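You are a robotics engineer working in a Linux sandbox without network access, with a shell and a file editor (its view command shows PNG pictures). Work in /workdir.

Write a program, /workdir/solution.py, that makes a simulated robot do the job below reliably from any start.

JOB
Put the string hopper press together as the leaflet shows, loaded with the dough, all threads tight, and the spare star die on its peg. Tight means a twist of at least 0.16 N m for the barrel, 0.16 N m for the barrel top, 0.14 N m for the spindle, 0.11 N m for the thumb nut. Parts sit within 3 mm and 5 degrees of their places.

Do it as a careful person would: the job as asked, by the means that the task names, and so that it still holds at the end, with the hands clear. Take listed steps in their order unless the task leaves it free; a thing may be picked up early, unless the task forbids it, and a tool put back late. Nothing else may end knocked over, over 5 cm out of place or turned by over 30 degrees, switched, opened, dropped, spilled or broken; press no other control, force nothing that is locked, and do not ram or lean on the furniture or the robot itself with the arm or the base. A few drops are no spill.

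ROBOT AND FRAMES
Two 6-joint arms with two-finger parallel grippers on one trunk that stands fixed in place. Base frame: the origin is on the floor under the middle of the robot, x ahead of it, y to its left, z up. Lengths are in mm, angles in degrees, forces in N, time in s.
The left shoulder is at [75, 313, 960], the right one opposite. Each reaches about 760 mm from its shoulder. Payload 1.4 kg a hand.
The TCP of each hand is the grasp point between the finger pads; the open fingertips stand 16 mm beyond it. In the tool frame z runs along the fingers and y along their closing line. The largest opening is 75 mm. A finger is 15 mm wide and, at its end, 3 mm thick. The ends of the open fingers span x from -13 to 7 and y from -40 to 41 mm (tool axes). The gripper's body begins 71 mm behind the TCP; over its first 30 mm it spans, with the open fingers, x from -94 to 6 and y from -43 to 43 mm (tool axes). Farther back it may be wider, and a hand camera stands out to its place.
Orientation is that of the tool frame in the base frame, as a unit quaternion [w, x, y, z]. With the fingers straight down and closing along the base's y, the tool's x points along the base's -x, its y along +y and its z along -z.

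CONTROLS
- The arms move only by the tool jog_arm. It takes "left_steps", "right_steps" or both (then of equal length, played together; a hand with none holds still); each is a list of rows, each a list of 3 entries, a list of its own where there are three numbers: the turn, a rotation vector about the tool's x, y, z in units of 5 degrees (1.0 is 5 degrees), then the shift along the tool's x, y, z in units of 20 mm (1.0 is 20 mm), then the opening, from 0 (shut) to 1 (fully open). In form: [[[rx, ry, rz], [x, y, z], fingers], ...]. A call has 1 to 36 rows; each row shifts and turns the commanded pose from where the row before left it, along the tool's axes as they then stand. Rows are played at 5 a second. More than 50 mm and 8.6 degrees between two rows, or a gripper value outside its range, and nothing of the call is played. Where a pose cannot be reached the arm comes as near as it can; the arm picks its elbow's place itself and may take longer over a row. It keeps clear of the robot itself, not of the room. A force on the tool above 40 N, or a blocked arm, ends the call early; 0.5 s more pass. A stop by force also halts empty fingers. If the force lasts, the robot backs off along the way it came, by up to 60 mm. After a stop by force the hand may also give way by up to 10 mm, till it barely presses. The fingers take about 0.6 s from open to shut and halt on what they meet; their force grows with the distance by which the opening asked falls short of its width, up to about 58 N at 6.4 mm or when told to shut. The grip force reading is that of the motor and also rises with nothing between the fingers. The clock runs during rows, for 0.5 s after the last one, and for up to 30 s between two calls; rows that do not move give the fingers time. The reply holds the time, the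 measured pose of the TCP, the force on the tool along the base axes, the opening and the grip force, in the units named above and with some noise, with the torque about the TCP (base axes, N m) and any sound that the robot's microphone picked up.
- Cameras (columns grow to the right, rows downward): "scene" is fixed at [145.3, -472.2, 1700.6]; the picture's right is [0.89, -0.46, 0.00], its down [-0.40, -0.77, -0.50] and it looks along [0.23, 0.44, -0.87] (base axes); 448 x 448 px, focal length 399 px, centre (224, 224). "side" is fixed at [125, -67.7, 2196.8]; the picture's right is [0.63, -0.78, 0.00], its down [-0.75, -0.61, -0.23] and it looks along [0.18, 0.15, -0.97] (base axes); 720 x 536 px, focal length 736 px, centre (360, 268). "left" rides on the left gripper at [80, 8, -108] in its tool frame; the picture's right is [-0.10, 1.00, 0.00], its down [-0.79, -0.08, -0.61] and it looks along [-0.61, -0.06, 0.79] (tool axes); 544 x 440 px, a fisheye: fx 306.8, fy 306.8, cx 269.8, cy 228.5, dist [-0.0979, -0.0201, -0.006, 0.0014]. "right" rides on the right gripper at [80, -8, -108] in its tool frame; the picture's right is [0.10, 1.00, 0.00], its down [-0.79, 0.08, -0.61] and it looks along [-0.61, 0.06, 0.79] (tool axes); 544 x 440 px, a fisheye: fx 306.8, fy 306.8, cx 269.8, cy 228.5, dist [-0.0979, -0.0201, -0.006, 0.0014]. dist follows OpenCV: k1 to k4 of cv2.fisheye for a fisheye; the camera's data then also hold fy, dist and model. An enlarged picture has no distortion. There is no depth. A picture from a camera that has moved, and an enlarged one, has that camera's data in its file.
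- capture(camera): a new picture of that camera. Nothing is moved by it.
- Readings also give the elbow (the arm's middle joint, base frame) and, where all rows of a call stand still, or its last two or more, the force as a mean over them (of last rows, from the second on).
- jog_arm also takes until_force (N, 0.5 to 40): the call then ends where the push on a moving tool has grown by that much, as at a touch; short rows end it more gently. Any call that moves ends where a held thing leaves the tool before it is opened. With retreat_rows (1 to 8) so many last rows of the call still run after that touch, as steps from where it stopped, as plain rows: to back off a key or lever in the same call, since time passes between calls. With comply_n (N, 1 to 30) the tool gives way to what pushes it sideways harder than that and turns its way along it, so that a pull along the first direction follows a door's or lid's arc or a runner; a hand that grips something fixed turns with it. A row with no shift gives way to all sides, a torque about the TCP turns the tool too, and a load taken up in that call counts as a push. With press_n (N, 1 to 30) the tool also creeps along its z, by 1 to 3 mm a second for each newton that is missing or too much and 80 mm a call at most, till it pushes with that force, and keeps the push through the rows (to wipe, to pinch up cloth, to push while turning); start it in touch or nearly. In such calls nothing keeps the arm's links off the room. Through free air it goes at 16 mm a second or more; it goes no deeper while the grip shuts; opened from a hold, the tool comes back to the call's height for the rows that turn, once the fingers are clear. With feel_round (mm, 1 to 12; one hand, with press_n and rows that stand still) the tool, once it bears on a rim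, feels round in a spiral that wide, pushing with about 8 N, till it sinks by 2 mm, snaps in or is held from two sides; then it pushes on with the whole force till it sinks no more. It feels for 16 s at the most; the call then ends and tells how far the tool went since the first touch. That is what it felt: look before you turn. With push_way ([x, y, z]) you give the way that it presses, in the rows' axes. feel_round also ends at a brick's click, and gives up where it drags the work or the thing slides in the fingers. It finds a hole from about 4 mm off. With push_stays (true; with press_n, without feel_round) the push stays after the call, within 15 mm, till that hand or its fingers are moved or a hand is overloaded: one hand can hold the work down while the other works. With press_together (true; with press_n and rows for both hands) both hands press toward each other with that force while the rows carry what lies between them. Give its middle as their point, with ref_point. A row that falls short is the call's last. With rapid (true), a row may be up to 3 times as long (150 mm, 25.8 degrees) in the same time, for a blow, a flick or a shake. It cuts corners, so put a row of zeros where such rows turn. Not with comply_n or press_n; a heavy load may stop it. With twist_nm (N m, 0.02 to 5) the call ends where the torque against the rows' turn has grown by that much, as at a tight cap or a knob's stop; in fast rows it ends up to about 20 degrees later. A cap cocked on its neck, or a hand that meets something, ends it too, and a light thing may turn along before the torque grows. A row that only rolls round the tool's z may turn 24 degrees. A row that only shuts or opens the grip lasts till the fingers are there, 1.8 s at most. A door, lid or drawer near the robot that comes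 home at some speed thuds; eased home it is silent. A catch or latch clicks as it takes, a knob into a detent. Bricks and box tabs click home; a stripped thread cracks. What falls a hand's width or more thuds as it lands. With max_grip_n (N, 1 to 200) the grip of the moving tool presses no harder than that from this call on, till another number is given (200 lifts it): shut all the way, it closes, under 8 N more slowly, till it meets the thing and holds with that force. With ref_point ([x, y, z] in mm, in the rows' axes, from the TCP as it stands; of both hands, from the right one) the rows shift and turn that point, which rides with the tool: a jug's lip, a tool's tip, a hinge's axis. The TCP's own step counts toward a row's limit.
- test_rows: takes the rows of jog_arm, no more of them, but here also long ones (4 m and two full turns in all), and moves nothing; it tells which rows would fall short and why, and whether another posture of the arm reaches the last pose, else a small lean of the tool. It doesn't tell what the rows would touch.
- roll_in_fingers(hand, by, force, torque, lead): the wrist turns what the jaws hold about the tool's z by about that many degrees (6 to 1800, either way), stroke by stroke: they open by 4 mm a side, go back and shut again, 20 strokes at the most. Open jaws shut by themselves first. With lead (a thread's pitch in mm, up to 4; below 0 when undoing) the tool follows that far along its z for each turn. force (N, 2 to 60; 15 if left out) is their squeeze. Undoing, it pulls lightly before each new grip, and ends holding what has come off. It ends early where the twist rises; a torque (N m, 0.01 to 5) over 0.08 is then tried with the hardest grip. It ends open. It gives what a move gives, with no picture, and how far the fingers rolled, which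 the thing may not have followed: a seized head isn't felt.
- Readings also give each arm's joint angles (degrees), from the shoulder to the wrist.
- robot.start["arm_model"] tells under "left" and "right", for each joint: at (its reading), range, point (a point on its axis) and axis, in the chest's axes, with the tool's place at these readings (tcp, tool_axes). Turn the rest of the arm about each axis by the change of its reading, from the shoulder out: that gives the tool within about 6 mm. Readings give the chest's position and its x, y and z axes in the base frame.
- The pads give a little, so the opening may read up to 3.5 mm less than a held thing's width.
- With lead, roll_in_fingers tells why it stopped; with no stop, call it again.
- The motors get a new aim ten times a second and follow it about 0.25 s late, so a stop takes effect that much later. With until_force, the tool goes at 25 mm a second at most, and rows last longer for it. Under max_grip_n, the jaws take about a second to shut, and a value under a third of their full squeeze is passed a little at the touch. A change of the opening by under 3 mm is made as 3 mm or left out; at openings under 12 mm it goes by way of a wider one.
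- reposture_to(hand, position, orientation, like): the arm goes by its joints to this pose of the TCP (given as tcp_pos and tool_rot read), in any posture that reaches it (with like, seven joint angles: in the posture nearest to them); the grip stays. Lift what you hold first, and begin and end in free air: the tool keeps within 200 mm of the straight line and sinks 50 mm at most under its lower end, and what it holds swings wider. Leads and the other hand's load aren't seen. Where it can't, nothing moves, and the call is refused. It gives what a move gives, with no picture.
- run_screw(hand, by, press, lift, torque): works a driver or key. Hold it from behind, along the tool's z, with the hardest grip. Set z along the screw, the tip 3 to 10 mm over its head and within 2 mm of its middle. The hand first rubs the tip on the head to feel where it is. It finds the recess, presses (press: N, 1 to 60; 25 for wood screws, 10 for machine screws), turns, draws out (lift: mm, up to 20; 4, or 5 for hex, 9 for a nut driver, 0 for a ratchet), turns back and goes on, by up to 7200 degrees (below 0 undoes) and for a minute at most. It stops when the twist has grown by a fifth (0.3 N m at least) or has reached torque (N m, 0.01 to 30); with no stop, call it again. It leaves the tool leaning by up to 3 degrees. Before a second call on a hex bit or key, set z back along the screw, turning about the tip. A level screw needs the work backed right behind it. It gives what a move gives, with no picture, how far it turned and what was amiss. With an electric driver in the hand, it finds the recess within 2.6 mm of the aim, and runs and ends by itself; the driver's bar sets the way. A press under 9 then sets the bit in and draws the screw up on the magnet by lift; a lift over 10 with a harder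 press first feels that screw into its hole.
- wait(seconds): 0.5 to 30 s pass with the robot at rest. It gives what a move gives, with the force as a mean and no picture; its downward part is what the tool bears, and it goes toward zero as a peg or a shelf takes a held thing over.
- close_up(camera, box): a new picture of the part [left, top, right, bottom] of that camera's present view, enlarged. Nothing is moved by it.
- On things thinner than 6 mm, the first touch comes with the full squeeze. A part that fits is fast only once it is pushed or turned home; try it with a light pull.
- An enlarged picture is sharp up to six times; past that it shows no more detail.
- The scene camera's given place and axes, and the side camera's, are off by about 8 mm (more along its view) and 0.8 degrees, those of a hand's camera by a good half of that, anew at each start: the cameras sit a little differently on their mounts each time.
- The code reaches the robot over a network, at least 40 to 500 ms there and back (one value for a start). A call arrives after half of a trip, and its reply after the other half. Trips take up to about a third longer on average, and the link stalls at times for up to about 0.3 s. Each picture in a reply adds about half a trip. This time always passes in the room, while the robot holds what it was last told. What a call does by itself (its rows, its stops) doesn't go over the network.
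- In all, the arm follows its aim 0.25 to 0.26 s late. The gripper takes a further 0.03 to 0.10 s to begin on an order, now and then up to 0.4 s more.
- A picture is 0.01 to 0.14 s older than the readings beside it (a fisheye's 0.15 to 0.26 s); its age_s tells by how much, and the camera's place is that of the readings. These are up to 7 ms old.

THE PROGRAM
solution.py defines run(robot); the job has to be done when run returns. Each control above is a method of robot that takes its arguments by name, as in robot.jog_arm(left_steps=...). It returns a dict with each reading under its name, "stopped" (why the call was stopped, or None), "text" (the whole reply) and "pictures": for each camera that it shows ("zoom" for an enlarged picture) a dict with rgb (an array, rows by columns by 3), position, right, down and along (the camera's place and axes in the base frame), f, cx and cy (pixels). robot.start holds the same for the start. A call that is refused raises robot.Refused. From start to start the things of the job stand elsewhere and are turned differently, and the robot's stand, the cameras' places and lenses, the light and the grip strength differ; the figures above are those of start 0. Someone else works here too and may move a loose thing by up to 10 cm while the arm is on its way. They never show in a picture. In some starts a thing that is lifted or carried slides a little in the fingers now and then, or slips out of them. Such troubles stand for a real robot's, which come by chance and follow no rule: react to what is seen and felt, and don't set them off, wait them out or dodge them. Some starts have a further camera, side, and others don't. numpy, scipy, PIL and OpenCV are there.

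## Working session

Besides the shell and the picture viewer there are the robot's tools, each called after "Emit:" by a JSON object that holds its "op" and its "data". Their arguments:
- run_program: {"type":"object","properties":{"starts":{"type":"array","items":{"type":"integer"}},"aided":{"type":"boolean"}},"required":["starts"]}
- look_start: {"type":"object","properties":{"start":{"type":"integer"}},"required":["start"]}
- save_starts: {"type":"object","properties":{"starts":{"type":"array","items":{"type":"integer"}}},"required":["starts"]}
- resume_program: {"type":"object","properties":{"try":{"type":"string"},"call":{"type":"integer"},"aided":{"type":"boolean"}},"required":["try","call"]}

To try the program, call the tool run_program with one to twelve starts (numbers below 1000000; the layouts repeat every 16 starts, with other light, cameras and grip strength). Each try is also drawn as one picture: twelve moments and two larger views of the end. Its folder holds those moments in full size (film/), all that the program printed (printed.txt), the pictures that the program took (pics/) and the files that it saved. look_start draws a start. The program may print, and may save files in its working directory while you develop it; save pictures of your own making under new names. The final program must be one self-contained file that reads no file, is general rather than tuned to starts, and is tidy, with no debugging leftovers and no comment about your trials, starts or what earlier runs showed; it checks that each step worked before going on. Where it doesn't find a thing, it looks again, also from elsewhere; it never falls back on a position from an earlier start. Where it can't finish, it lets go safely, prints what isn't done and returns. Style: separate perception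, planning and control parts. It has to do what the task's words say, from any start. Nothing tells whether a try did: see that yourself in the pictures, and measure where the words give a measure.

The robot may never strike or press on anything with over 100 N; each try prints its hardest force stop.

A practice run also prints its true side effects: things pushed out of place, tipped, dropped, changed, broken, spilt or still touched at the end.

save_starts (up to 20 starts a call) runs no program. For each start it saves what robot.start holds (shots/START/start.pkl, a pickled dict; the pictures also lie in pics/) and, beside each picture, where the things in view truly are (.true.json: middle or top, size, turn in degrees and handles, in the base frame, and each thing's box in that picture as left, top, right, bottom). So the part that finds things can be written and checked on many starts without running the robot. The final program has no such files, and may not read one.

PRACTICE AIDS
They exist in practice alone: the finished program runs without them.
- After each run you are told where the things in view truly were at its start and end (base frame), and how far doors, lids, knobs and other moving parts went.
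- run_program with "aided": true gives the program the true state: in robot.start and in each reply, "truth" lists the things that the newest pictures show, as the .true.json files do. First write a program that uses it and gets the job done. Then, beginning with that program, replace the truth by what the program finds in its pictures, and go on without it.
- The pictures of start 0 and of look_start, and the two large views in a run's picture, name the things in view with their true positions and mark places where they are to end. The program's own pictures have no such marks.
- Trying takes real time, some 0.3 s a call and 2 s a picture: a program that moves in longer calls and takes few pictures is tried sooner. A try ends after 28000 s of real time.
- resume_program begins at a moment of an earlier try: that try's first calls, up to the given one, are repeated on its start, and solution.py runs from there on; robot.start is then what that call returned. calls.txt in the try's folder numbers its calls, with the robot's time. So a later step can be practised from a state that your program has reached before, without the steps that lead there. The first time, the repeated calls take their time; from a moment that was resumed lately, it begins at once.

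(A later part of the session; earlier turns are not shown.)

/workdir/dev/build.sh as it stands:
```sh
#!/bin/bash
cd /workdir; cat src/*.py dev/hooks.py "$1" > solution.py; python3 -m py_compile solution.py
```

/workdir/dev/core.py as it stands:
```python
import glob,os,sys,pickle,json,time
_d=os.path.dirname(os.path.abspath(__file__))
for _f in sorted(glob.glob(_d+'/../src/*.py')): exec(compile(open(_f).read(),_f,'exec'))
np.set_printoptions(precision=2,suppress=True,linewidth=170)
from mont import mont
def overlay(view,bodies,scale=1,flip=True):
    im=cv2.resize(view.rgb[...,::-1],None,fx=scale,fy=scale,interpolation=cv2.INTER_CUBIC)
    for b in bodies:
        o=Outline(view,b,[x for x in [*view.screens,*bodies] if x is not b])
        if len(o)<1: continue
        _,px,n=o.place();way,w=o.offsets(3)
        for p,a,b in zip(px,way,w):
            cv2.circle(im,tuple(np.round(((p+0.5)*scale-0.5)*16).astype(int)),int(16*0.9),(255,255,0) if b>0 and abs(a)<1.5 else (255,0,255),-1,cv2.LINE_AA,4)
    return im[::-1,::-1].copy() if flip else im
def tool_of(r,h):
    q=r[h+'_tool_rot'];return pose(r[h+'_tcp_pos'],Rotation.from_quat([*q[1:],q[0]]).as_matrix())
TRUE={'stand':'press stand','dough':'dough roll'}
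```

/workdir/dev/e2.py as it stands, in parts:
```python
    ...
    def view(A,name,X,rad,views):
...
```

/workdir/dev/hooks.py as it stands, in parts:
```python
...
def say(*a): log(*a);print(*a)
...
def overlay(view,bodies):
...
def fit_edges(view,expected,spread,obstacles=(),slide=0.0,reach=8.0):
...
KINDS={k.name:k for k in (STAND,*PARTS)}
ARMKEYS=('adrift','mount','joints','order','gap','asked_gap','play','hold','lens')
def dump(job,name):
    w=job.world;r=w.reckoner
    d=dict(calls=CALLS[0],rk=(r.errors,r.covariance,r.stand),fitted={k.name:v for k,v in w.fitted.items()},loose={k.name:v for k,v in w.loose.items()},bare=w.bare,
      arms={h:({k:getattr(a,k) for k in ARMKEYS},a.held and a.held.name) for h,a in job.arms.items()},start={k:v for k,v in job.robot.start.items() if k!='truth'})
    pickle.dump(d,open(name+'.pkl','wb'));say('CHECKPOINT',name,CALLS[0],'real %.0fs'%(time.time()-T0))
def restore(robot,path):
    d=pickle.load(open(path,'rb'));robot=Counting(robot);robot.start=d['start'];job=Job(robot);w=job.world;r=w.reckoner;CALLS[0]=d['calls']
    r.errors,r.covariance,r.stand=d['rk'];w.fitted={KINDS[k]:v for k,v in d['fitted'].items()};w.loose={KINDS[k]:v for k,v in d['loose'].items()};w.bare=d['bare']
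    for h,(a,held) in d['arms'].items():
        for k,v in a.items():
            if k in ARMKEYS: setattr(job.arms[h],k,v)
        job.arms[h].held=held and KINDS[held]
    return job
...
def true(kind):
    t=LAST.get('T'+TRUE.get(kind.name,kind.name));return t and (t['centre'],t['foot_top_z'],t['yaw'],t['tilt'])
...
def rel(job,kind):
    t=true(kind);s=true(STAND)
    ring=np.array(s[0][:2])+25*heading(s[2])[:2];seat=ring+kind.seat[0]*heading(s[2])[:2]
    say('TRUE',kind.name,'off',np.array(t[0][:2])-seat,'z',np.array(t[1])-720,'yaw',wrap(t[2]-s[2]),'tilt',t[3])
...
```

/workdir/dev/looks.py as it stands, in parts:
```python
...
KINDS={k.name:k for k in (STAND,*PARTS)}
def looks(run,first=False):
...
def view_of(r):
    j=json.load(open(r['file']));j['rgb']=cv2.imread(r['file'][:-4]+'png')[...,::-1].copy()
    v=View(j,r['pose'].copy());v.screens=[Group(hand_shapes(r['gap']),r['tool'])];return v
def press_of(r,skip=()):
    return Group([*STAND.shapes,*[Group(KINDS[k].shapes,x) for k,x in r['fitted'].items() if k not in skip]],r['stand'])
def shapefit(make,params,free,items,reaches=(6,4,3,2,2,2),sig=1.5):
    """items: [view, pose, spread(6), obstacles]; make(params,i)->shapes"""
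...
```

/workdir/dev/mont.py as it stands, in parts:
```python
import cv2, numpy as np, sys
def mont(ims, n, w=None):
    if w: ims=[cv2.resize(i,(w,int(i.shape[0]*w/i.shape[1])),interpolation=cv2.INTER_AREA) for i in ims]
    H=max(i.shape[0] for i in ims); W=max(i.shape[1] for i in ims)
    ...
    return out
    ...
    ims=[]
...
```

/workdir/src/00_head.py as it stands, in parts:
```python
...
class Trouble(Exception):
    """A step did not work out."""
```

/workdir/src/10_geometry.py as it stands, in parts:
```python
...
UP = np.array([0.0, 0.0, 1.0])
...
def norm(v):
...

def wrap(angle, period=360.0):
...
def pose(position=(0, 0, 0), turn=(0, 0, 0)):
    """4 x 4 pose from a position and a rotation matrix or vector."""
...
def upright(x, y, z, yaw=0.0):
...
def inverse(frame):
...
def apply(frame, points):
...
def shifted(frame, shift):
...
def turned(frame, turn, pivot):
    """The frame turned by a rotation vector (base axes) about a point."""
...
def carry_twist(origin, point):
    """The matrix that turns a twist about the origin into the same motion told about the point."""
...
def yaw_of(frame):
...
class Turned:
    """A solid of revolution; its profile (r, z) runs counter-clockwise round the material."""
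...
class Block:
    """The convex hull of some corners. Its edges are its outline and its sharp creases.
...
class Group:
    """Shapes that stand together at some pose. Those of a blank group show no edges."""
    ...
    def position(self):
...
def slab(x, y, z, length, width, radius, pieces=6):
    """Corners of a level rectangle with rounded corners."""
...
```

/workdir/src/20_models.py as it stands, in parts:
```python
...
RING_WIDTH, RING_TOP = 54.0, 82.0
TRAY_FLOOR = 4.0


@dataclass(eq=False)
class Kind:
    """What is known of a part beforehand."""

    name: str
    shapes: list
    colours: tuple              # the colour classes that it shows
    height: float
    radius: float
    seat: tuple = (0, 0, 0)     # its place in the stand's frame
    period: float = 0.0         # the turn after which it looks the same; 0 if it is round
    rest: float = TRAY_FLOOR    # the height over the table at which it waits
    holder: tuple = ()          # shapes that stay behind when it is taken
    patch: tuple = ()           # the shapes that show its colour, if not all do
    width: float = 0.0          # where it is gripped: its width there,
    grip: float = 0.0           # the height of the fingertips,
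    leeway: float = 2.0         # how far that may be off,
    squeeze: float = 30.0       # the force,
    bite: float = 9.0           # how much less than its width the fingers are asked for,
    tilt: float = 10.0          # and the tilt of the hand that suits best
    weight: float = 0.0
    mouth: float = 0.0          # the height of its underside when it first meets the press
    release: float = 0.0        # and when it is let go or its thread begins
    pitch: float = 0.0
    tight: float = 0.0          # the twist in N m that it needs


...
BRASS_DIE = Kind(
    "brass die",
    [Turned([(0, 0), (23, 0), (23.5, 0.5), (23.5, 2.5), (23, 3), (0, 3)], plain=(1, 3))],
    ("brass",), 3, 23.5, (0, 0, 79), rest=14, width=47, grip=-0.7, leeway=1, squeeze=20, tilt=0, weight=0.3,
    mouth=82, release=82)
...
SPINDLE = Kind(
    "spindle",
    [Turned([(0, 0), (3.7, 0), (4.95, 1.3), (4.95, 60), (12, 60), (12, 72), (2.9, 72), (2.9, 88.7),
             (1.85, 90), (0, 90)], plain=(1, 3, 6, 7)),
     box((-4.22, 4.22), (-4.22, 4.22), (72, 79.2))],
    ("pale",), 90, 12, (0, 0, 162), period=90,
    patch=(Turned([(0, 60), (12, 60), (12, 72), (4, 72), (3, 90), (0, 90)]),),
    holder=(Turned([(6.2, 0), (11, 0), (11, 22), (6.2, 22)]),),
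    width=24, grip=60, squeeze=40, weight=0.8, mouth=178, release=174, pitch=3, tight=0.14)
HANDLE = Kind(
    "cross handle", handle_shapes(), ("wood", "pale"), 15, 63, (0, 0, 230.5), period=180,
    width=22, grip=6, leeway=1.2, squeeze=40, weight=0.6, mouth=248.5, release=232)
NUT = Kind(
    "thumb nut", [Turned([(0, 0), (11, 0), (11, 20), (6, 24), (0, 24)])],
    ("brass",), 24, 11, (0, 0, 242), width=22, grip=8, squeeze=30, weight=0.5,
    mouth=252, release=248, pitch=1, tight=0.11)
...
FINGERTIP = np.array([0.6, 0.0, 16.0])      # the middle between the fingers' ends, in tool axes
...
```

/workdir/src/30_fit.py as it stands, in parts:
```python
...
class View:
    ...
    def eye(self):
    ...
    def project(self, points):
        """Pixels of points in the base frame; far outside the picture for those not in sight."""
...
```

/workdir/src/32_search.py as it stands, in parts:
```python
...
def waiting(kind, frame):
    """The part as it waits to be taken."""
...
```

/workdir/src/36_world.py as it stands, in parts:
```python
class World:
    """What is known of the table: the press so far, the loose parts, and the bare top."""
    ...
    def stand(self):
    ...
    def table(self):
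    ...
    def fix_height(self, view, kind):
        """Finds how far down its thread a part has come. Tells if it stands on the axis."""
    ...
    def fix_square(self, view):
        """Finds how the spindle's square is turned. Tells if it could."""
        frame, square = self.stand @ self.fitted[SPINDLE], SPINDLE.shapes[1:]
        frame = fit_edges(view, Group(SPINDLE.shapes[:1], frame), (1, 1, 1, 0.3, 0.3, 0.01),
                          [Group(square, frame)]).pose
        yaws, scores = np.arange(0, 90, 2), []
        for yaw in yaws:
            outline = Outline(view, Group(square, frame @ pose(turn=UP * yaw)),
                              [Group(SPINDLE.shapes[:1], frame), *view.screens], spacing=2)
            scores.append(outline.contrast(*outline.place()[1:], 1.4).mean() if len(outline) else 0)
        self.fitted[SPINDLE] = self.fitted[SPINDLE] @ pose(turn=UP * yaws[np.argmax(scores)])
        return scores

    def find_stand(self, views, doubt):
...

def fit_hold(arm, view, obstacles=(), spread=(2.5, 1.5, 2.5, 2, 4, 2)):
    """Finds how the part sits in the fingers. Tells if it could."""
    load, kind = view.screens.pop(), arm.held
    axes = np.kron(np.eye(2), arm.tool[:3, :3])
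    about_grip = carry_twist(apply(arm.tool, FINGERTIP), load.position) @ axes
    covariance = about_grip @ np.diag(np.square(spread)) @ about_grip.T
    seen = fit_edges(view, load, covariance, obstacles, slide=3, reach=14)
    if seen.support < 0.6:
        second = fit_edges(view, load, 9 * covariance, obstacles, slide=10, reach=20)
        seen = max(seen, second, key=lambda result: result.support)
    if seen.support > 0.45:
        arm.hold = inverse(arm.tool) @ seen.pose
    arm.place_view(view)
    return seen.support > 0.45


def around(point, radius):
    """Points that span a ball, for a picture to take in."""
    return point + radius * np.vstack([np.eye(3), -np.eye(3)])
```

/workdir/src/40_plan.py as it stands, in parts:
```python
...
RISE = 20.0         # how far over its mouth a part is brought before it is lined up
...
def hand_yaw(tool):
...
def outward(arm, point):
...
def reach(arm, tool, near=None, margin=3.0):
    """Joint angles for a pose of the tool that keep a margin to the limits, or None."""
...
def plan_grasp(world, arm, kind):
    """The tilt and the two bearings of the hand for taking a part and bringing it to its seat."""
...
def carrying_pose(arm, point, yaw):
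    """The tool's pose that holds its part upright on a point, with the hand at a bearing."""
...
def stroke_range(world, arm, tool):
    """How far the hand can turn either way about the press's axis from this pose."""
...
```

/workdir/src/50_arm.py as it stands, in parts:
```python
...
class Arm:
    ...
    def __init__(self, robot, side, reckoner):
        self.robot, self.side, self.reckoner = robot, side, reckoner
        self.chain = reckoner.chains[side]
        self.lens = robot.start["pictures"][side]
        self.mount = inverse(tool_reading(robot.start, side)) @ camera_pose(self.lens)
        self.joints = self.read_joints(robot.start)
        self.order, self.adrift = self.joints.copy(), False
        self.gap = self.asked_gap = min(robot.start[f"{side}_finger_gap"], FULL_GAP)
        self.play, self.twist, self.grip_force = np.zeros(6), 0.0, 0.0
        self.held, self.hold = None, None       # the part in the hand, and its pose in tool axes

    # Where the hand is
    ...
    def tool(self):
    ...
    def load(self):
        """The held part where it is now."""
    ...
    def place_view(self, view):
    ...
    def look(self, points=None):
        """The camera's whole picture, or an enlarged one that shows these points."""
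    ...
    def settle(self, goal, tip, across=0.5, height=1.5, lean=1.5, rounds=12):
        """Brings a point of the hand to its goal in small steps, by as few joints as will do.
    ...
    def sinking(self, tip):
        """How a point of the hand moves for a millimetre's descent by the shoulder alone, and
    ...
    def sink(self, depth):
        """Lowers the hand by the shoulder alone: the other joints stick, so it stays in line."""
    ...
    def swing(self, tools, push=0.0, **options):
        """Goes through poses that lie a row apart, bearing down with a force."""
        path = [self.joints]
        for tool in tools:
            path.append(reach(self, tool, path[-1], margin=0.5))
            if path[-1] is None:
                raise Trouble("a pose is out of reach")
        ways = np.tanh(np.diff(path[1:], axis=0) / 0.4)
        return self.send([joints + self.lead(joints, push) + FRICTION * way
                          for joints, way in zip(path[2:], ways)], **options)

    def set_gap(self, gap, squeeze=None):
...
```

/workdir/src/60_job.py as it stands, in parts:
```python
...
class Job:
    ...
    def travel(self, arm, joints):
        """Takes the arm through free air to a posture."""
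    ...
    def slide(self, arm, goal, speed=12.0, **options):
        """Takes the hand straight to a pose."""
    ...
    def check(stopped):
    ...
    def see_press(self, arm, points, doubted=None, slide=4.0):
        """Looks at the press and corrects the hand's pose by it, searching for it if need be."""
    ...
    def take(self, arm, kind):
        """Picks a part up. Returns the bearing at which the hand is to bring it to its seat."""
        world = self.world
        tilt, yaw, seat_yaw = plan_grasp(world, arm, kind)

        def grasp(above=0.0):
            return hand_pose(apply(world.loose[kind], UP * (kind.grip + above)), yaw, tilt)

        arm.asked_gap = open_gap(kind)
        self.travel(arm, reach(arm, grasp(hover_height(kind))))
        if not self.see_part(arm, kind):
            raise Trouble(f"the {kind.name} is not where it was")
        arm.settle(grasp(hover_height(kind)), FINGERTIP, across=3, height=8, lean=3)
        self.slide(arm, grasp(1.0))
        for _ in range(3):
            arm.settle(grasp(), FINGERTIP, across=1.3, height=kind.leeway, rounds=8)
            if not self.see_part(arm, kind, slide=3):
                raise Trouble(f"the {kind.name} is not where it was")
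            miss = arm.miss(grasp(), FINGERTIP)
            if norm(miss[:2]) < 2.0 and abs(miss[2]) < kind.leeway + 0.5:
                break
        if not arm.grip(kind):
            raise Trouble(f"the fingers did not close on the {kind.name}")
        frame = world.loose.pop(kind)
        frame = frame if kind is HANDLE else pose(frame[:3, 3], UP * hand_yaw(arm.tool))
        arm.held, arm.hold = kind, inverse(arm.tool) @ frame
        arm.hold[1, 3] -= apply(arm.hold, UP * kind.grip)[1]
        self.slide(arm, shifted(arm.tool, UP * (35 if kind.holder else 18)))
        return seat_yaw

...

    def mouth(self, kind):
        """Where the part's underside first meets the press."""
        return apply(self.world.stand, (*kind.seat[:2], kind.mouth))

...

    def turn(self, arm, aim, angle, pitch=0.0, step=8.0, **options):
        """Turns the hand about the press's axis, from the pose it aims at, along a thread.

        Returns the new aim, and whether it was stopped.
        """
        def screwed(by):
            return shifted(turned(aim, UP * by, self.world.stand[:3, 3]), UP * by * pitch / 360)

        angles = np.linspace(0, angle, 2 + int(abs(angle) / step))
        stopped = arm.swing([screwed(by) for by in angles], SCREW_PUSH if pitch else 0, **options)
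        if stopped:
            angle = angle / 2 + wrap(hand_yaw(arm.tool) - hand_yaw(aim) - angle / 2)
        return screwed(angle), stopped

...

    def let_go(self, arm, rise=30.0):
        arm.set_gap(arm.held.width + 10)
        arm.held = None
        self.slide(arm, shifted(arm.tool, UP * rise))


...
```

View /tmp/m.jpg

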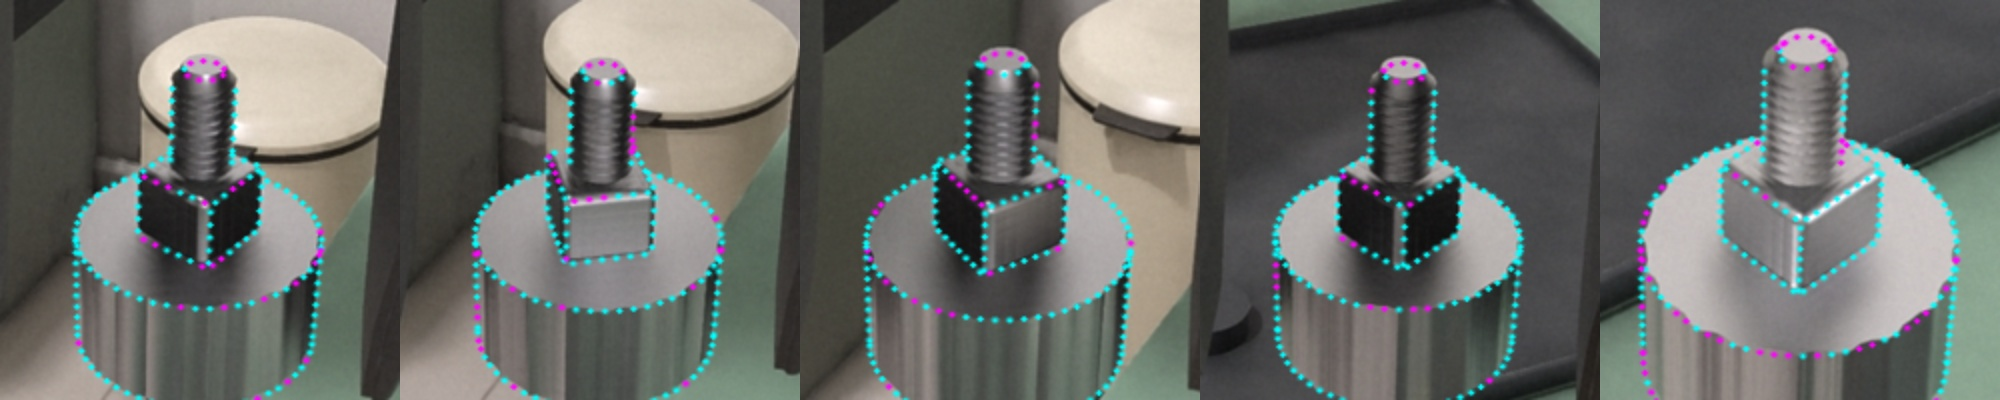

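```bash
cd /workdir && cat > dev/s7.py <<'E'
from looks import *
R=looks('033_start0')
def mk(P,i):
    prof=[(0,0),(3.7,0),(4.95,1.3),(4.95,P['h0']),(P['R'],P['h0']),(P['R'],P['h1']),(P['rs'],P['h1']),(P['rs'],P['h3']),(P['rs2'],P['H']),(0,P['H'])]
    s,c=P['s'],P['c']
    sq=[*slab(0,0,P['h1'],2*s,2*s,c,1),*slab(0,0,P['h2']-c,2*s,2*s,c,1),*slab(0,0,P['h2'],2*s-2*c,2*s-2*c,0)]
    return [Turned(prof,plain=(1,3,6,7)),Block(sq,crease=30)]
items=[]
for n in (367,424,436,386,407):
    r=R[n];t=r['truth']['spindle'];p=upright(*r['stand'][:2,3],r['stand'][2,3]+t['foot_top_z'][0]-720,t['yaw']);v=view_of(r)
    p=fit_edges(v,Group(SPINDLE.shapes,p),(1,1,1,.2,.2,.01),[press_of(r,['spindle'])]).pose
    items.append([v,p,(.5,.5,.5,.2,.2,.5),[press_of(r,['spindle'])]])
P=dict(R=11.9,h0=60,h1=72,rs=2.95,h3=89,rs2=2.05,H=90,s=4.25,c=0.5,h2=79.5);shapefit(mk,P,list(P),items,reaches=(3,3,2,2,2,2),sig=.5)
ims=[]
for i,(v,p,_,ob) in enumerate(items):
    im=overlay(v,[Group(mk(P,i),p)]);c=543-v.project(apply(p,UP*76))[0].astype(int)
    ims.append(cv2.resize(cv2.copyMakeBorder(im,100,100,100,100,0)[c[1]:c[1]+200,c[0]:c[0]+200],(400,400)))
cv2.imwrite('/tmp/m.jpg',np.hstack(ims))
E
cd dev && python3 s7.py
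```

```text
R=11.93(0.03) h0=59.89(0.20) h1=71.99(0.18) rs=2.92(0.05) h3=88.91(0.30) rs2=2.02(0.05) H=90.40(0.18) s=4.28(0.03) c=0.31(0.05) h2=79.44(0.18) 
  support [0.89 0.85 0.77 0.88 0.84]
```

View /tmp/m.jpg

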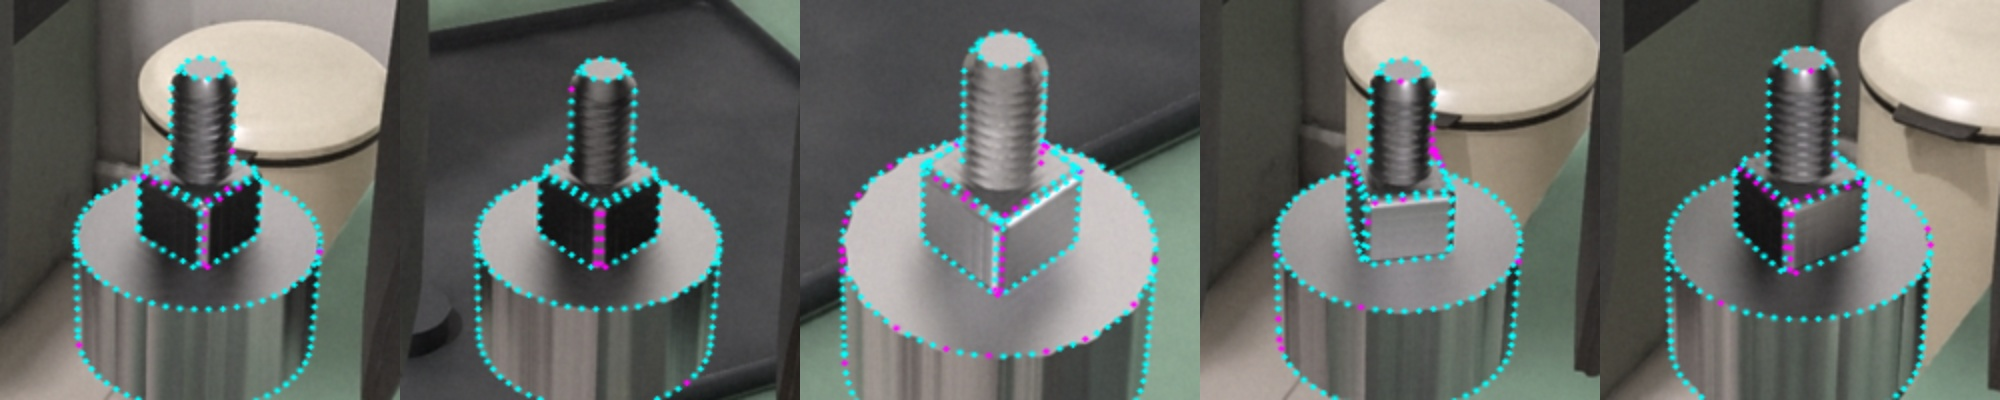

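```bash
cd /workdir && cat > dev/s6.py <<'E'
from looks import *
R=looks('033_start0');R2=looks('032_start0');R1=looks('031_start0')
def mk(s,c,crease):
    prof=[(0,0),(3.7,0),(4.95,1.3),(4.95,60),(11.95,60),(11.95,72),(2.92,72),(2.92,89),(2,90.3),(0,90.3)]
    sq=[*slab(0,0,72,2*s,2*s,c,1),*slab(0,0,79.5-c,2*s,2*s,c,1),*slab(0,0,79.5,2*s-2*c,2*s-2*c,0)]
    return [Turned(prof,plain=(1,3,6,7)),Block(sq,crease=crease)]
for s,c,cr in ((4.28,.6,30),(4.28,.6,60),(4.3,.75,30),(4.25,.5,30),(4.3,.75,60)):
  SPINDLE.shapes=mk(s,c,cr);out=[]
  for r in [R[n] for n in (367,386,407,424,436)]+[R2[335],R2[338]]:
    class K: stand=r['stand'];table=r['stand'][2,3]
    w=World(K);w.fitted={KINDS[k]:x.copy() for k,x in r['fitted'].items()};v=view_of(r)
    if 'spindle' in r['fitted']: w.fix_height(v,SPINDLE)
    else: w.fitted[SPINDLE]=inverse(w.stand)@fit_edges(v,waiting(SPINDLE,r['loose']['spindle']),(3,3,3,.3,.3,.01),slide=5).pose
    sc=np.array(w.fix_square(v))
    out.append((wrap(yaw_of(w.stand@w.fitted[SPINDLE])-r['truth']['spindle']['yaw'],90),sc.max()-np.median(sc)))
  print(s,c,cr,np.array(out).T[0],np.array(out).T[1])
E
cd dev && python3 s6.py
```

```text
4.28 0.6 30 [ 0.61  1.62  1.62 -1.4  -3.44  1.    1.  ] [0.22 0.15 0.21 0.19 0.16 0.18 0.22]
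4.28 0.6 60 [4.61 3.62 3.62 2.6  4.56 7.   3.  ] [0.16 0.14 0.23 0.15 0.14 0.12 0.19]
4.3 0.75 30 [ 0.61  3.62  1.62 -1.4  -3.44  3.    1.  ] [0.24 0.13 0.2  0.19 0.12 0.17 0.2 ]
4.25 0.5 30 [ 0.61  1.62  1.62  4.6  -3.44  1.    1.  ] [0.23 0.19 0.22 0.19 0.18 0.19 0.22]
4.3 0.75 60 [ 4.61  5.62  1.62 -1.4   0.56  7.    3.  ] [0.17 0.13 0.22 0.13 0.11 0.12 0.17]
```

```bash
cd /workdir && python3 - <<'E'
p='src/20_models.py';s=open(p).read()
a=s.index('    [Turned([(0, 0), (3.7, 0), (4.95');b=s.index('    ("pale",), 90, 12')
s=s[:a]+'''    [Turned([(0, 0), (3.7, 0), (4.95, 1.3), (4.95, 60), (11.95, 60), (11.95, 72), (2.92, 72),
             (2.92, 89), (2, 90.3), (0, 90.3)], plain=(1, 3, 6, 7)),
     Block([*slab(0, 0, 72, 8.56, 8.56, 0.6, 1), *slab(0, 0, 78.9, 8.56, 8.56, 0.6, 1),
            *slab(0, 0, 79.5, 7.36, 7.36, 0)], crease=30)],
'''+s[b:]
s=s.replace("TRAY_FLOOR = 4.0\n","TRAY_FLOOR = 4.0\nSQUARE_MOUTH = 238.0                    # the handle's height when it meets the spindle's square\n")
s=s.replace("    release: float = 0.0 ","    play: float = 0.8           # how far aside it may be there\n    release: float = 0.0 ")
s=s.replace("mouth=178, release=174,","mouth=178, play=1.4, release=174,")
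open(p,'w').write(s)

p='src/36_world.py';s=open(p).read()
s=s.replace("        return scores\n","").replace("square is turned. Tells if it could.","square is turned.").replace("np.arange(0, 90, 2), []","np.arange(0, 90, 1.5), []")
a=s.index('def fit_hold(');b=s.index('def around(')
s=s[:a]+'''def fit_hold(arm, view, obstacles=()):
    """Finds how the part sits in the fingers. Tells if it could."""
    shapes = view.screens.pop().shapes
    expected = Group(shapes, arm.tool @ arm.first_hold)
    axes = np.kron(np.eye(2), arm.tool[:3, :3])
    about_grip = carry_twist(apply(arm.tool, FINGERTIP), expected.position) @ axes
    covariance = about_grip @ np.diag(np.square((1.5, 1, 1.5, 1, 2, 2))) @ about_grip.T
    seen = fit_edges(view, expected, covariance, obstacles, slide=3, reach=14)
    if seen.support < 0.75:
        slid = fit_edges(view, expected, 16 * covariance, obstacles, slide=10, reach=20)
        if slid.support > seen.support + 0.12:
            seen, arm.first_hold = slid, inverse(arm.tool) @ slid.pose
    if seen.support > 0.45:
        arm.hold = inverse(arm.tool) @ seen.pose
    arm.place_view(view)
    return seen.support > 0.45


'''+s[b:]
open(p,'w').write(s)

p='src/50_arm.py';s=open(p).read()
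s=s.replace('''        self.held, self.hold = None, None       # the part in the hand, and its pose in tool axes
''','''        self.held = None                        # the part in the hand
        self.first_hold = self.hold = None      # its pose in tool axes, as taken and as last seen
''')
open(p,'w').write(s)

p='src/60_job.py';s=open(p).read()
s=s.replace('''        frame = world.loose.pop(kind)
        frame = frame if kind is HANDLE else pose(frame[:3, 3], UP * hand_yaw(arm.tool))
        arm.held, arm.hold = kind, inverse(arm.tool) @ frame
        arm.hold[1, 3] -= apply(arm.hold, UP * kind.grip)[1]
''','''        hold = inverse(arm.tool) @ pose(world.loose.pop(kind)[:3, 3], UP * hand_yaw(arm.tool))
        hold[1, 3] -= apply(hold, UP * kind.grip)[1]
        arm.held, arm.hold, arm.first_hold = kind, hold, hold
''')
a=s.index('    def mouth(');b=s.index('    def turn(')
s=s[:a]+'''    def over_seat(self, kind, level):
        """The point over a part's seat at this height from the table."""
        return apply(self.world.stand, (*kind.seat[:2], level))

    def level(self, arm):
        """The height of the held part's underside from the table."""
        return arm.load().position[2] - self.world.table

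    def bring(self, arm, yaw):
        """Carries the part to some way over its mouth, and looks at the two."""
        kind = arm.held
        self.travel(arm, reach(arm, carrying_pose(arm, self.over_seat(kind, kind.mouth + RISE), yaw)))
        self.see_press(arm, around(self.over_seat(kind, kind.mouth - 20), 70))

    def line_up(self, arm, yaw, mouth, above=4.0):
        """Holds the part so that sinking takes it to a mouth, as the camera sees the two."""
        kind, spot = arm.held, self.over_seat(arm.held, mouth)

        def goal(level):
            way = arm.sinking(arm.hold[:3, 3])[0]
            return carrying_pose(arm, self.over_seat(kind, mouth) - way * (level - mouth), yaw)

        if abs(self.level(arm) - mouth - above) > 3:
            self.slide(arm, goal(mouth + above))
        for _ in range(5):
            arm.settle(goal(mouth + above), arm.hold[:3, 3], across=2.5, height=1.8, lean=1.5, rounds=6)
            arm.settle(goal(self.level(arm)), arm.hold[:3, 3], 0.75 * kind.play, height=3, lean=3, rounds=8)
            self.see_press(arm, around(spot, 50), slide=0)
            miss = arm.miss(goal(self.level(arm)), arm.hold[:3, 3])
            if self.level(arm) < mouth - 1 or norm(miss[:2]) < kind.play:
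                break

    def enter(self, arm, yaw, mouth, depth):
        """Lowers the part by some depth into or over a mouth, again and again till it goes."""
        kind, spot = arm.held, self.over_seat(arm.held, mouth)
        for _ in range(6):
            self.line_up(arm, yaw, mouth)
            self.check(arm.sink(self.level(arm) - mouth + depth + 1.5))
            self.see_press(arm, around(spot, 50), slide=0)
            aside = norm((arm.load().position - spot)[:2])
            if self.level(arm) < mouth - 0.45 * depth if depth else aside < 1.0:
                return
            self.check(arm.sink(-4))
        raise Trouble(f"the {kind.name} does not go in")

    def put_in(self, arm, yaw):
        """Takes the part from over its mouth down to where it is let go or its thread begins."""
        kind = arm.held
        if kind is BRASS_DIE:
            over_tips = (arm.load().position - apply(arm.tool, FINGERTIP))[2]
            self.enter(arm, yaw, kind.mouth + max(over_tips, 0), 0)
        else:
            self.enter(arm, yaw, kind.mouth, min(kind.mouth - kind.release, 6))
        if kind is HANDLE:
            self.enter(arm, yaw, SQUARE_MOUTH, SQUARE_MOUTH - kind.release)
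        elif self.level(arm) > kind.release + 2.5:
            self.slide(arm, carrying_pose(arm, self.over_seat(kind, kind.release), yaw), speed=6)

'''+s[b:]
s=s.replace('''    def let_go(''','''    def read_square(self, arm):
        """Finds how the spindle's square stands, first roughly and then facing one of its sides."""
        world = self.world
        square = around(apply(world.stand @ world.fitted[SPINDLE], UP * 72), 25)
        world.fix_square(arm.look(square))
        facing = yaw_of(world.stand @ world.fitted[SPINDLE]) - outward(arm, world.stand[:3, 3])
        angle = wrap(outward(arm, world.stand[:3, 3]) + wrap(facing, 90) - hand_yaw(arm.tool))
        self.check(self.turn(arm, arm.tool, np.clip(angle, *stroke_range(world, arm, arm.tool)))[1])
        world.fix_square(arm.look(square))

    def let_go(''')
open(p,'w').write(s)
p='src/50_arm.py';s=open(p).read()
s=s.replace('''        ways = np.tanh(np.diff(path[1:], axis=0) / 0.4)''','''        ways = np.tanh(np.diff(path[1:], axis=0) / 0.4)''')
open(p,'w').write(s)
E
sed -i "s/ARMKEYS=('adrift',/ARMKEYS=('first_hold','adrift',/" dev/hooks.py
cat > dev/x9.py <<'E'
@guarded
def run(robot):
    job=restore(robot,'/workdir/runs/033_start0/sp_tight.pkl');w=job.world
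    k=SPINDLE;a=job.arms['right'];a.held=None
    a.set_gap(46);job.read_square(a);say('square',wrap(yaw_of(w.stand@w.fitted[SPINDLE]),90),true(k));job.slide(a,shifted(a.tool,UP*35))
    dump(job,'spindle')
    k=HANDLE;say(plan_grasp(w,a,k));yaw=job.take(a,k);job.bring(a,yaw);rel(job,k);say(job.level(a));dump(job,'h_over')
    job.put_in(a,yaw);rel(job,k);say(job.level(a))
    w.fitted[k]=pose(k.seat,UP*(yaw_of(a.load().pose)-yaw_of(w.stand)));job.let_go(a);job.see_press(a,around(job.over_seat(k,220),70),k);rel(job,k)
    dump(job,'handle')
    k=NUT;say(plan_grasp(w,a,k));yaw=job.take(a,k);job.bring(a,yaw);rel(job,k);say(job.level(a));dump(job,'n_over')
    job.put_in(a,yaw);rel(job,k);say(job.level(a));dump(job,'n_in')
E
dev/build.sh dev/x9.py
```

```text
(no output)
```

Emit:
{"op": "resume_program", "data": {"try": "033_start0", "call": 433, "aided": true}}

```text
start 0: the program ran to its end; ended at 1006 s after 74 calls; force stops 0; side effects: press nut is still touched; picture: runs/034_start0/film.png
truly, at the start (base frame, mm): press stand middle [520.0, 114.0, 761.0], turned 172.0 degrees; brass die middle [444.0, 320.0, 735.0], turned -93.0 degrees; star die middle [449.0, 424.0, 735.0], turned -93.0 degrees; dough roll middle [569.0, 418.0, 751.0], turned -93.0 degrees; piston middle [403.0, -112.0, 736.0], turned -83.0 degrees; cross handle middle [483.0, -152.0, 731.0], turned -83.0 degrees; barrel middle [556.0, -93.0, 765.0], turned -83.0 degrees; barrel top middle [590.0, 335.0, 742.0], turned -64.0 degrees; spindle middle [569.0, -197.0, 769.0], turned -83.0 degrees; thumb nut middle [416.0, -216.0, 736.0], turned -83.0 degrees; yellow t-shirt middle [532.0, 700.0, 742.0], its own corners (two of the hem, then the upper outer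 ends) [[481.0, 676.0, 723.0], [536.0, 706.0, 722.0], [565.0, 638.0, 721.0], [488.0, 815.0, 721.0]], the middle of its top edge [578.0, 735.0, 722.0], 22% lying open; parts tray middle [512.0, 376.0, 727.0], turned -93.0 degrees; parts tray middle [484.0, -162.0, 733.0], turned -83.0 degrees
truly, at the end (base frame, mm): press stand middle [396.0, 54.0, 761.0], turned -178.0 degrees; star die middle [460.0, 56.0, 741.0], turned -136.0 degrees; cross handle middle [372.0, 52.0, 961.0], turned -174.0 degrees; barrel middle [371.0, 53.0, 831.0], turned -22.0 degrees; barrel top middle [371.0, 53.0, 880.0], turned -27.0 degrees; spindle middle [371.0, 53.0, 927.0], turned 6.0 degrees; thumb nut middle [372.0, 53.0, 980.0], turned -18.0 degrees; parts tray middle [512.0, 376.0, 727.0], turned -93.0 degrees; parts tray middle [484.0, -162.0, 733.0], turned -83.0 degrees; yellow t-shirt middle [532.0, 700.0, 742.0], its own corners (two of the hem, then the upper outer ends) [[481.0, 676.0, 723.0], [536.0, 706.0, 722.0], [565.0, 638.0, 721.0], [488.0, 815.0, 721.0]], the middle of its top edge [578.0, 735.0, 722.0], 22% lying open
square 5.5975200439590935 ([371.0, 53.0, 927.0], [882.0, 972.0], 6.0, 0)
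CHECKPOINT spindle 438 real 246s
(25, np.float64(98.20602973285891), np.float64(5.5975200439590935))
TRUE cross handle off [ 0.98 -3.13] z [273. 288.] yaw 3.0 tilt 0
268.4764075683255
CHECKPOINT h_over 474 real 302s
TRUE cross handle off [-0.02 -0.13] z [236. 256.] yaw 4.0 tilt 3
234.34576864390442
TRUE cross handle off [ 0.98 -1.13] z [234. 249.] yaw 4.0 tilt 0
CHECKPOINT handle 491 real 326s
(20, np.float64(13.480238924364775), np.float64(79.18950857237387))
TRUE thumb nut off [ 4.98 -4.13] z [272. 296.] yaw 160.0 tilt 0
271.6913841232358
CHECKPOINT n_over 501 real 348s
TRUE thumb nut off [ 0.98 -0.13] z [248. 272.] yaw 160.0 tilt 0
247.8851544144186
CHECKPOINT n_in 507 real 358s
```

```bash
cd /workdir && cut -c1-170 runs/034_start0/dev.log | grep -v "settle<" | head -80; python3 dev/mont.py /tmp/m.jpg 4 480 $(ls runs/034_start0/v*.jpg | tail -13 | head -12)
```

```text
[434] r set_gap<run t899 tip [365.3  52.6 940.1] lag [-0.05  0.49  0.36  0.61 -0.26  0.32] gap 45.5 0.1 f [-0.2 -0.1 -0.4] m [-0.02, -0.02, 0.02]
[435] fit fix_square sup 0.72 d [ 0.24 -0.53  0.2  -0.18  0.05  0.  ] sd [0.16 0.2  0.11 0.14 0.12 0.01]
[436] r swing<turn t901 tip [365.7  52.4 939.1] lag [ 0.23  0.74 -0.85  0.81  0.5   0.68] gap 45.5 0.1 f [-4.6 -7.3 -3. ] m [0.09, -0.01, 0.03]
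[437] fit fix_square sup 0.77 d [-0.39  0.57  0.16  0.1   0.13  0.  ] sd [0.25 0.1  0.11 0.08 0.2  0.01]
[437] square 5.5975200439590935 ([371.0, 53.0, 927.0], [882.0, 972.0], 6.0, 0)
[438] r follow<slide t904 tip [365.9  51.8 974.8] lag [ 0.05  0.78 -0.52  0.35  0.03  0.16] gap 45.5 0.1 f [-7.4 -9.5 -5.4] m [0.07, -0.05, -0.02]
[438] CHECKPOINT spindle 438 real 246s
[438] (25, np.float64(98.20602973285891), np.float64(5.5975200439590935))
[439] r travel<take t905 tip [366.2  51.7 975.7] lag [ 0.04  0.15 -0.07  0.09  0.01  0.06] gap 45.5 0.0 f [0.6 0.3 1.1] m [0.01, 0.01, 0.0]
[440] r follow<travel t912 tip [ 475.6 -154.   753. ] lag [ 0.39  0.91  0.26 -0.43 -0.21  0.54] gap 45.5 0.1 f [ 1.2 -0.9  2.1] m [-0.05, 0.02, 0.01]
[441] fit fix_part sup 0.75 d [-0.93  3.02 -1.37 -0.07 -0.08 -0.61] sd [0.1  0.49 0.38 0.29 0.31 0.08]
[443] r follow<slide t916 tip [ 474.8 -150.4  726.2] lag [ 0.48  1.01  0.17 -0.71  0.63  0.69] gap 45.5 0.2 f [ 1.1 -1.5  3.5] m [0.07, -0.03, 0.07]
[452] fit fix_part sup 0.73 d [ 0.03 -0.06 -0.09  0.21  0.1  -0.  ] sd [0.06 0.31 0.18 0.22 0.26 0.05]
[461] fit fix_part sup 0.71 d [-0.53 -0.11  0.03  0.26  0.19 -0.35] sd [0.08 0.3  0.18 0.22 0.29 0.07]
[470] fit fix_part sup 0.73 d [-0.1   0.07  0.01  0.24  0.25  0.14] sd [0.07 0.31 0.18 0.22 0.29 0.07]
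[471] r set_gap<grip t944 tip [ 476.3 -148.4  726.3] lag [0.04 1.22 0.34 0.59 0.44 0.07] gap 21.2 37.4 f [-5.1 -0.6  3.2] m [0.06, -0.09, 0.01]
[472] r follow<slide t946 tip [ 475.4 -149.   742.6] lag [ 0.07 -1.22 -0.28  0.16 -0.06 -0.02] gap 21.2 38.1 f [-0.7  0.1 -2.9] m [0.01, -0.05, -0.01]
[473] r follow<travel t954 tip [367.1  50.6 996.5] lag [ 0.25  1.09 -1.71  0.19  0.42  0.53] gap 21.2 38.2 f [-4.8 -7.4 -4.9] m [-0.02, 0.04, 0.02]
[474] fit fit_hold sup 0.79 d [ 0.12  0.3   0.5  -0.16 -0.96 -0.17] sd [0.7  0.11 0.39 0.47 0.4  0.08]
[474] fit fix_hand sup 0.94 d [ 0.38 -0.26  0.43 -0.08 -0.01 -0.  ] sd [0.22 0.12 0.3  0.05 0.06 0.13]
[474] TRUE cross handle off [ 0.98 -3.13] z [273. 288.] yaw 3.0 tilt 0
[474] 268.4764075683255
[474] CHECKPOINT h_over 474 real 302s
[475] r follow<slide t956 tip [365.8  51.8 977.3] lag [ 0.05 -0.4  -0.03 -0.16 -0.29  0.54] gap 21.2 37.5 f [4.3 5.  2.6] m [-0.07, 0.02, 0.0]
[479] fit fit_hold sup 0.72 d [ 0.45  0.19  0.3  -0.67 -0.84  0.1 ] sd [0.3  0.06 0.17 0.31 0.22 0.05]
[479] fit fit_hold sup 0.69 d [ 1.79 -0.11  3.43 -0.46 -0.89 -0.32] sd [0.3  0.07 0.17 0.39 0.17 0.05]
[479] fit fix_hand sup 0.96 d [ 0.5  -0.2   0.26 -0.04 -0.07 -0.  ] sd [0.36 0.28 0.33 0.08 0.08 0.18]
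[480] r sink<enter t963 tip [365.2  52.8 972. ] lag [-0.02  1.24 -0.74  0.32 -0.07  0.  ] gap 21.2 37.6 f [-2.1 -3.2 -0.1] m [0.02, 0.03, 0.03]
[481] fit fit_hold sup 0.72 d [ 0.47  0.15  0.24 -0.6  -0.89  0.09] sd [0.38 0.07 0.23 0.36 0.26 0.05]
[481] fit fit_hold sup 0.73 d [ 0.69  0.15  0.12 -0.92 -1.    0.07] sd [0.37 0.07 0.22 0.37 0.26 0.05]
[481] fit fix_hand sup 0.94 d [ 0.23 -0.67 -0.15 -0.07 -0.03 -0.  ] sd [0.33 0.24 0.3  0.07 0.07 0.17]
[486] fit fit_hold sup 0.69 d [ 0.5   0.14  0.18 -0.68 -0.84  0.11] sd [0.32 0.07 0.2  0.32 0.22 0.05]
[486] fit fit_hold sup 0.69 d [-2.09 -0.15  1.75 -0.85 -0.07 -0.08] sd [0.42 0.08 0.26 0.33 0.2  0.05]
[486] fit fix_hand sup 0.95 d [ 0.15 -0.41 -0.04 -0.05  0.   -0.  ] sd [0.27 0.2  0.24 0.06 0.06 0.15]
[487] r sink<enter t971 tip [366.1  53.5 961.3] lag [ 0.02  1.19 -0.69  0.48 -0.04  0.16] gap 21.2 38.2 f [-1.2 -2.2  0.6] m [0.02, 0.01, 0.01]
[488] fit fit_hold sup 0.71 d [-1.18  0.12  1.26 -0.72 -0.38 -0.17] sd [0.35 0.07 0.22 0.32 0.22 0.06]
[488] fit fit_hold sup 0.80 d [ 0.89  0.17  3.48  1.25  0.34 -0.07] sd [0.3  0.06 0.2  0.4  0.16 0.04]
[488] fit fix_hand sup 0.96 d [-0.23  0.34 -0.15  0.05  0.04  0.03] sd [0.26 0.19 0.2  0.06 0.06 0.14]
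[488] TRUE cross handle off [-0.02 -0.13] z [236. 256.] yaw 4.0 tilt 3
[488] 234.34576864390442
[489] r set_gap<let_go t973 tip [365.7  53.4 959.5] lag [-0.06  0.78 -0.41  0.18 -0.14  0.03] gap 32.2 0.0 f [-2.8 -4.5 -1.3] m [0.07, 0.01, 0.01]
[490] r follow<slide t975 tip [365.4  52.6 988.9] lag [ 0.03  1.01 -1.2   0.73  0.11  0.12] gap 32.2 0.0 f [-5.2 -7.6 -4.9] m [0.02, 0.01, 0.0]
[491] fit fix_hand sup 0.96 d [-0.23  0.12  0.35  0.02  0.05  0.05] sd [0.15 0.1  0.26 0.04 0.06 0.12]
[491] TRUE cross handle off [ 0.98 -1.13] z [234. 249.] yaw 4.0 tilt 0
[491] CHECKPOINT handle 491 real 326s
[491] (20, np.float64(13.480238924364775), np.float64(79.18950857237387))
[492] r follow<travel t982 tip [ 408.5 -214.5  758.6] lag [-0.17  0.85  0.07 -0.07 -0.27 -0.36] gap 44.3 0.0 f [0.6 1.  2.6] m [-0.03, 0.08, -0.09]
[493] fit fix_part sup 0.94 d [-2.63  0.35  1.98 -0.08  0.29 -0.  ] sd [0.18 0.08 0.2  0.17 0.2  0.01]
[494] r follow<slide t984 tip [ 406.7 -215.5  729.6] lag [-0.26  0.51  0.38 -0.28 -0.41 -0.33] gap 44.3 0.1 f [0.1 0.5 2.5] m [-0.05, 0.04, -0.05]
[497] fit fix_part sup 0.86 d [ 0.1   0.36  0.63 -0.07  0.07 -0.  ] sd [0.11 0.05 0.08 0.11 0.13 0.01]
[498] r set_gap<grip t989 tip [ 408.1 -215.4  729.9] lag [ 0.02 -0.03  0.09  0.29 -0.04 -0.09] gap 21.2 28.2 f [-0.4  0.2  0.4] m [-0.07, -0.01, -0.05]
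[499] r follow<slide t991 tip [ 406.5 -216.1  745.8] lag [ 0.06 -1.13 -0.59  0.34  0.07  0.16] gap 21.2 28.0 f [-0.1  0.6 -4.5] m [0.01, -0.07, -0.02]
[500] r follow<travel t998 tip [368.4  49.6 999.1] lag [ 0.41  0.74 -1.04 -0.22 -0.1  -0.19] gap 21.2 28.5 f [-8.4 -8.9 -6.6] m [-0.02, 0.04, 0.0]
[501] fit fit_hold sup 0.96 d [ 0.1   0.22 -0.3  -0.27  0.16 -0.07] sd [0.15 0.48 0.36 0.62 0.45 1.74]
[501] fit fix_hand sup 0.89 d [-0.82  0.36  0.21 -0.06  0.1   0.03] sd [0.08 0.11 0.21 0.04 0.03 0.08]
[501] TRUE thumb nut off [ 4.98 -4.13] z [272. 296.] yaw 160.0 tilt 0
[501] 271.6913841232358
[501] CHECKPOINT n_over 501 real 348s
[502] r follow<slide t1000 tip [364.7  51.3 980.3] lag [ 0.3  -0.96  0.02 -0.32 -0.19 -0.22] gap 21.2 28.0 f [6.5 5.4 3. ] m [-0.08, 0.02, -0.01]
[505] fit fit_hold sup 0.93 d [ 0.09  0.   -0.04  0.02  0.09 -0.06] sd [0.08 0.28 0.21 0.38 0.27 1.73]
[505] fit fix_hand sup 0.72 d [ 0.34 -0.04  0.07  0.01  0.01  0.01] sd [0.19 0.32 0.29 0.07 0.05 0.17]
[506] r sink<enter t1005 tip [364.9  51.4 974.6] lag [ 0.13  1.25 -1.1   0.51 -0.03 -0.01] gap 21.2 28.3 f [-3.7 -3.5 -0.4] m [-0.11, -0.05, -0.01]
[507] fit fit_hold sup 0.95 d [ 0.17  0.05 -0.1   0.28 -0.32  0.17] sd [0.09 0.3  0.22 0.37 0.27 1.74]
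[507] fit fix_hand sup 0.69 d [ 0.07 -0.8  -0.38 -0.06  0.03 -0.  ] sd [0.2  0.32 0.29 0.07 0.06 0.17]
[507] TRUE thumb nut off [ 0.98 -0.13] z [248. 272.] yaw 160.0 tilt 0
[507] 247.8851544144186
[507] CHECKPOINT n_in 507 real 358s
```

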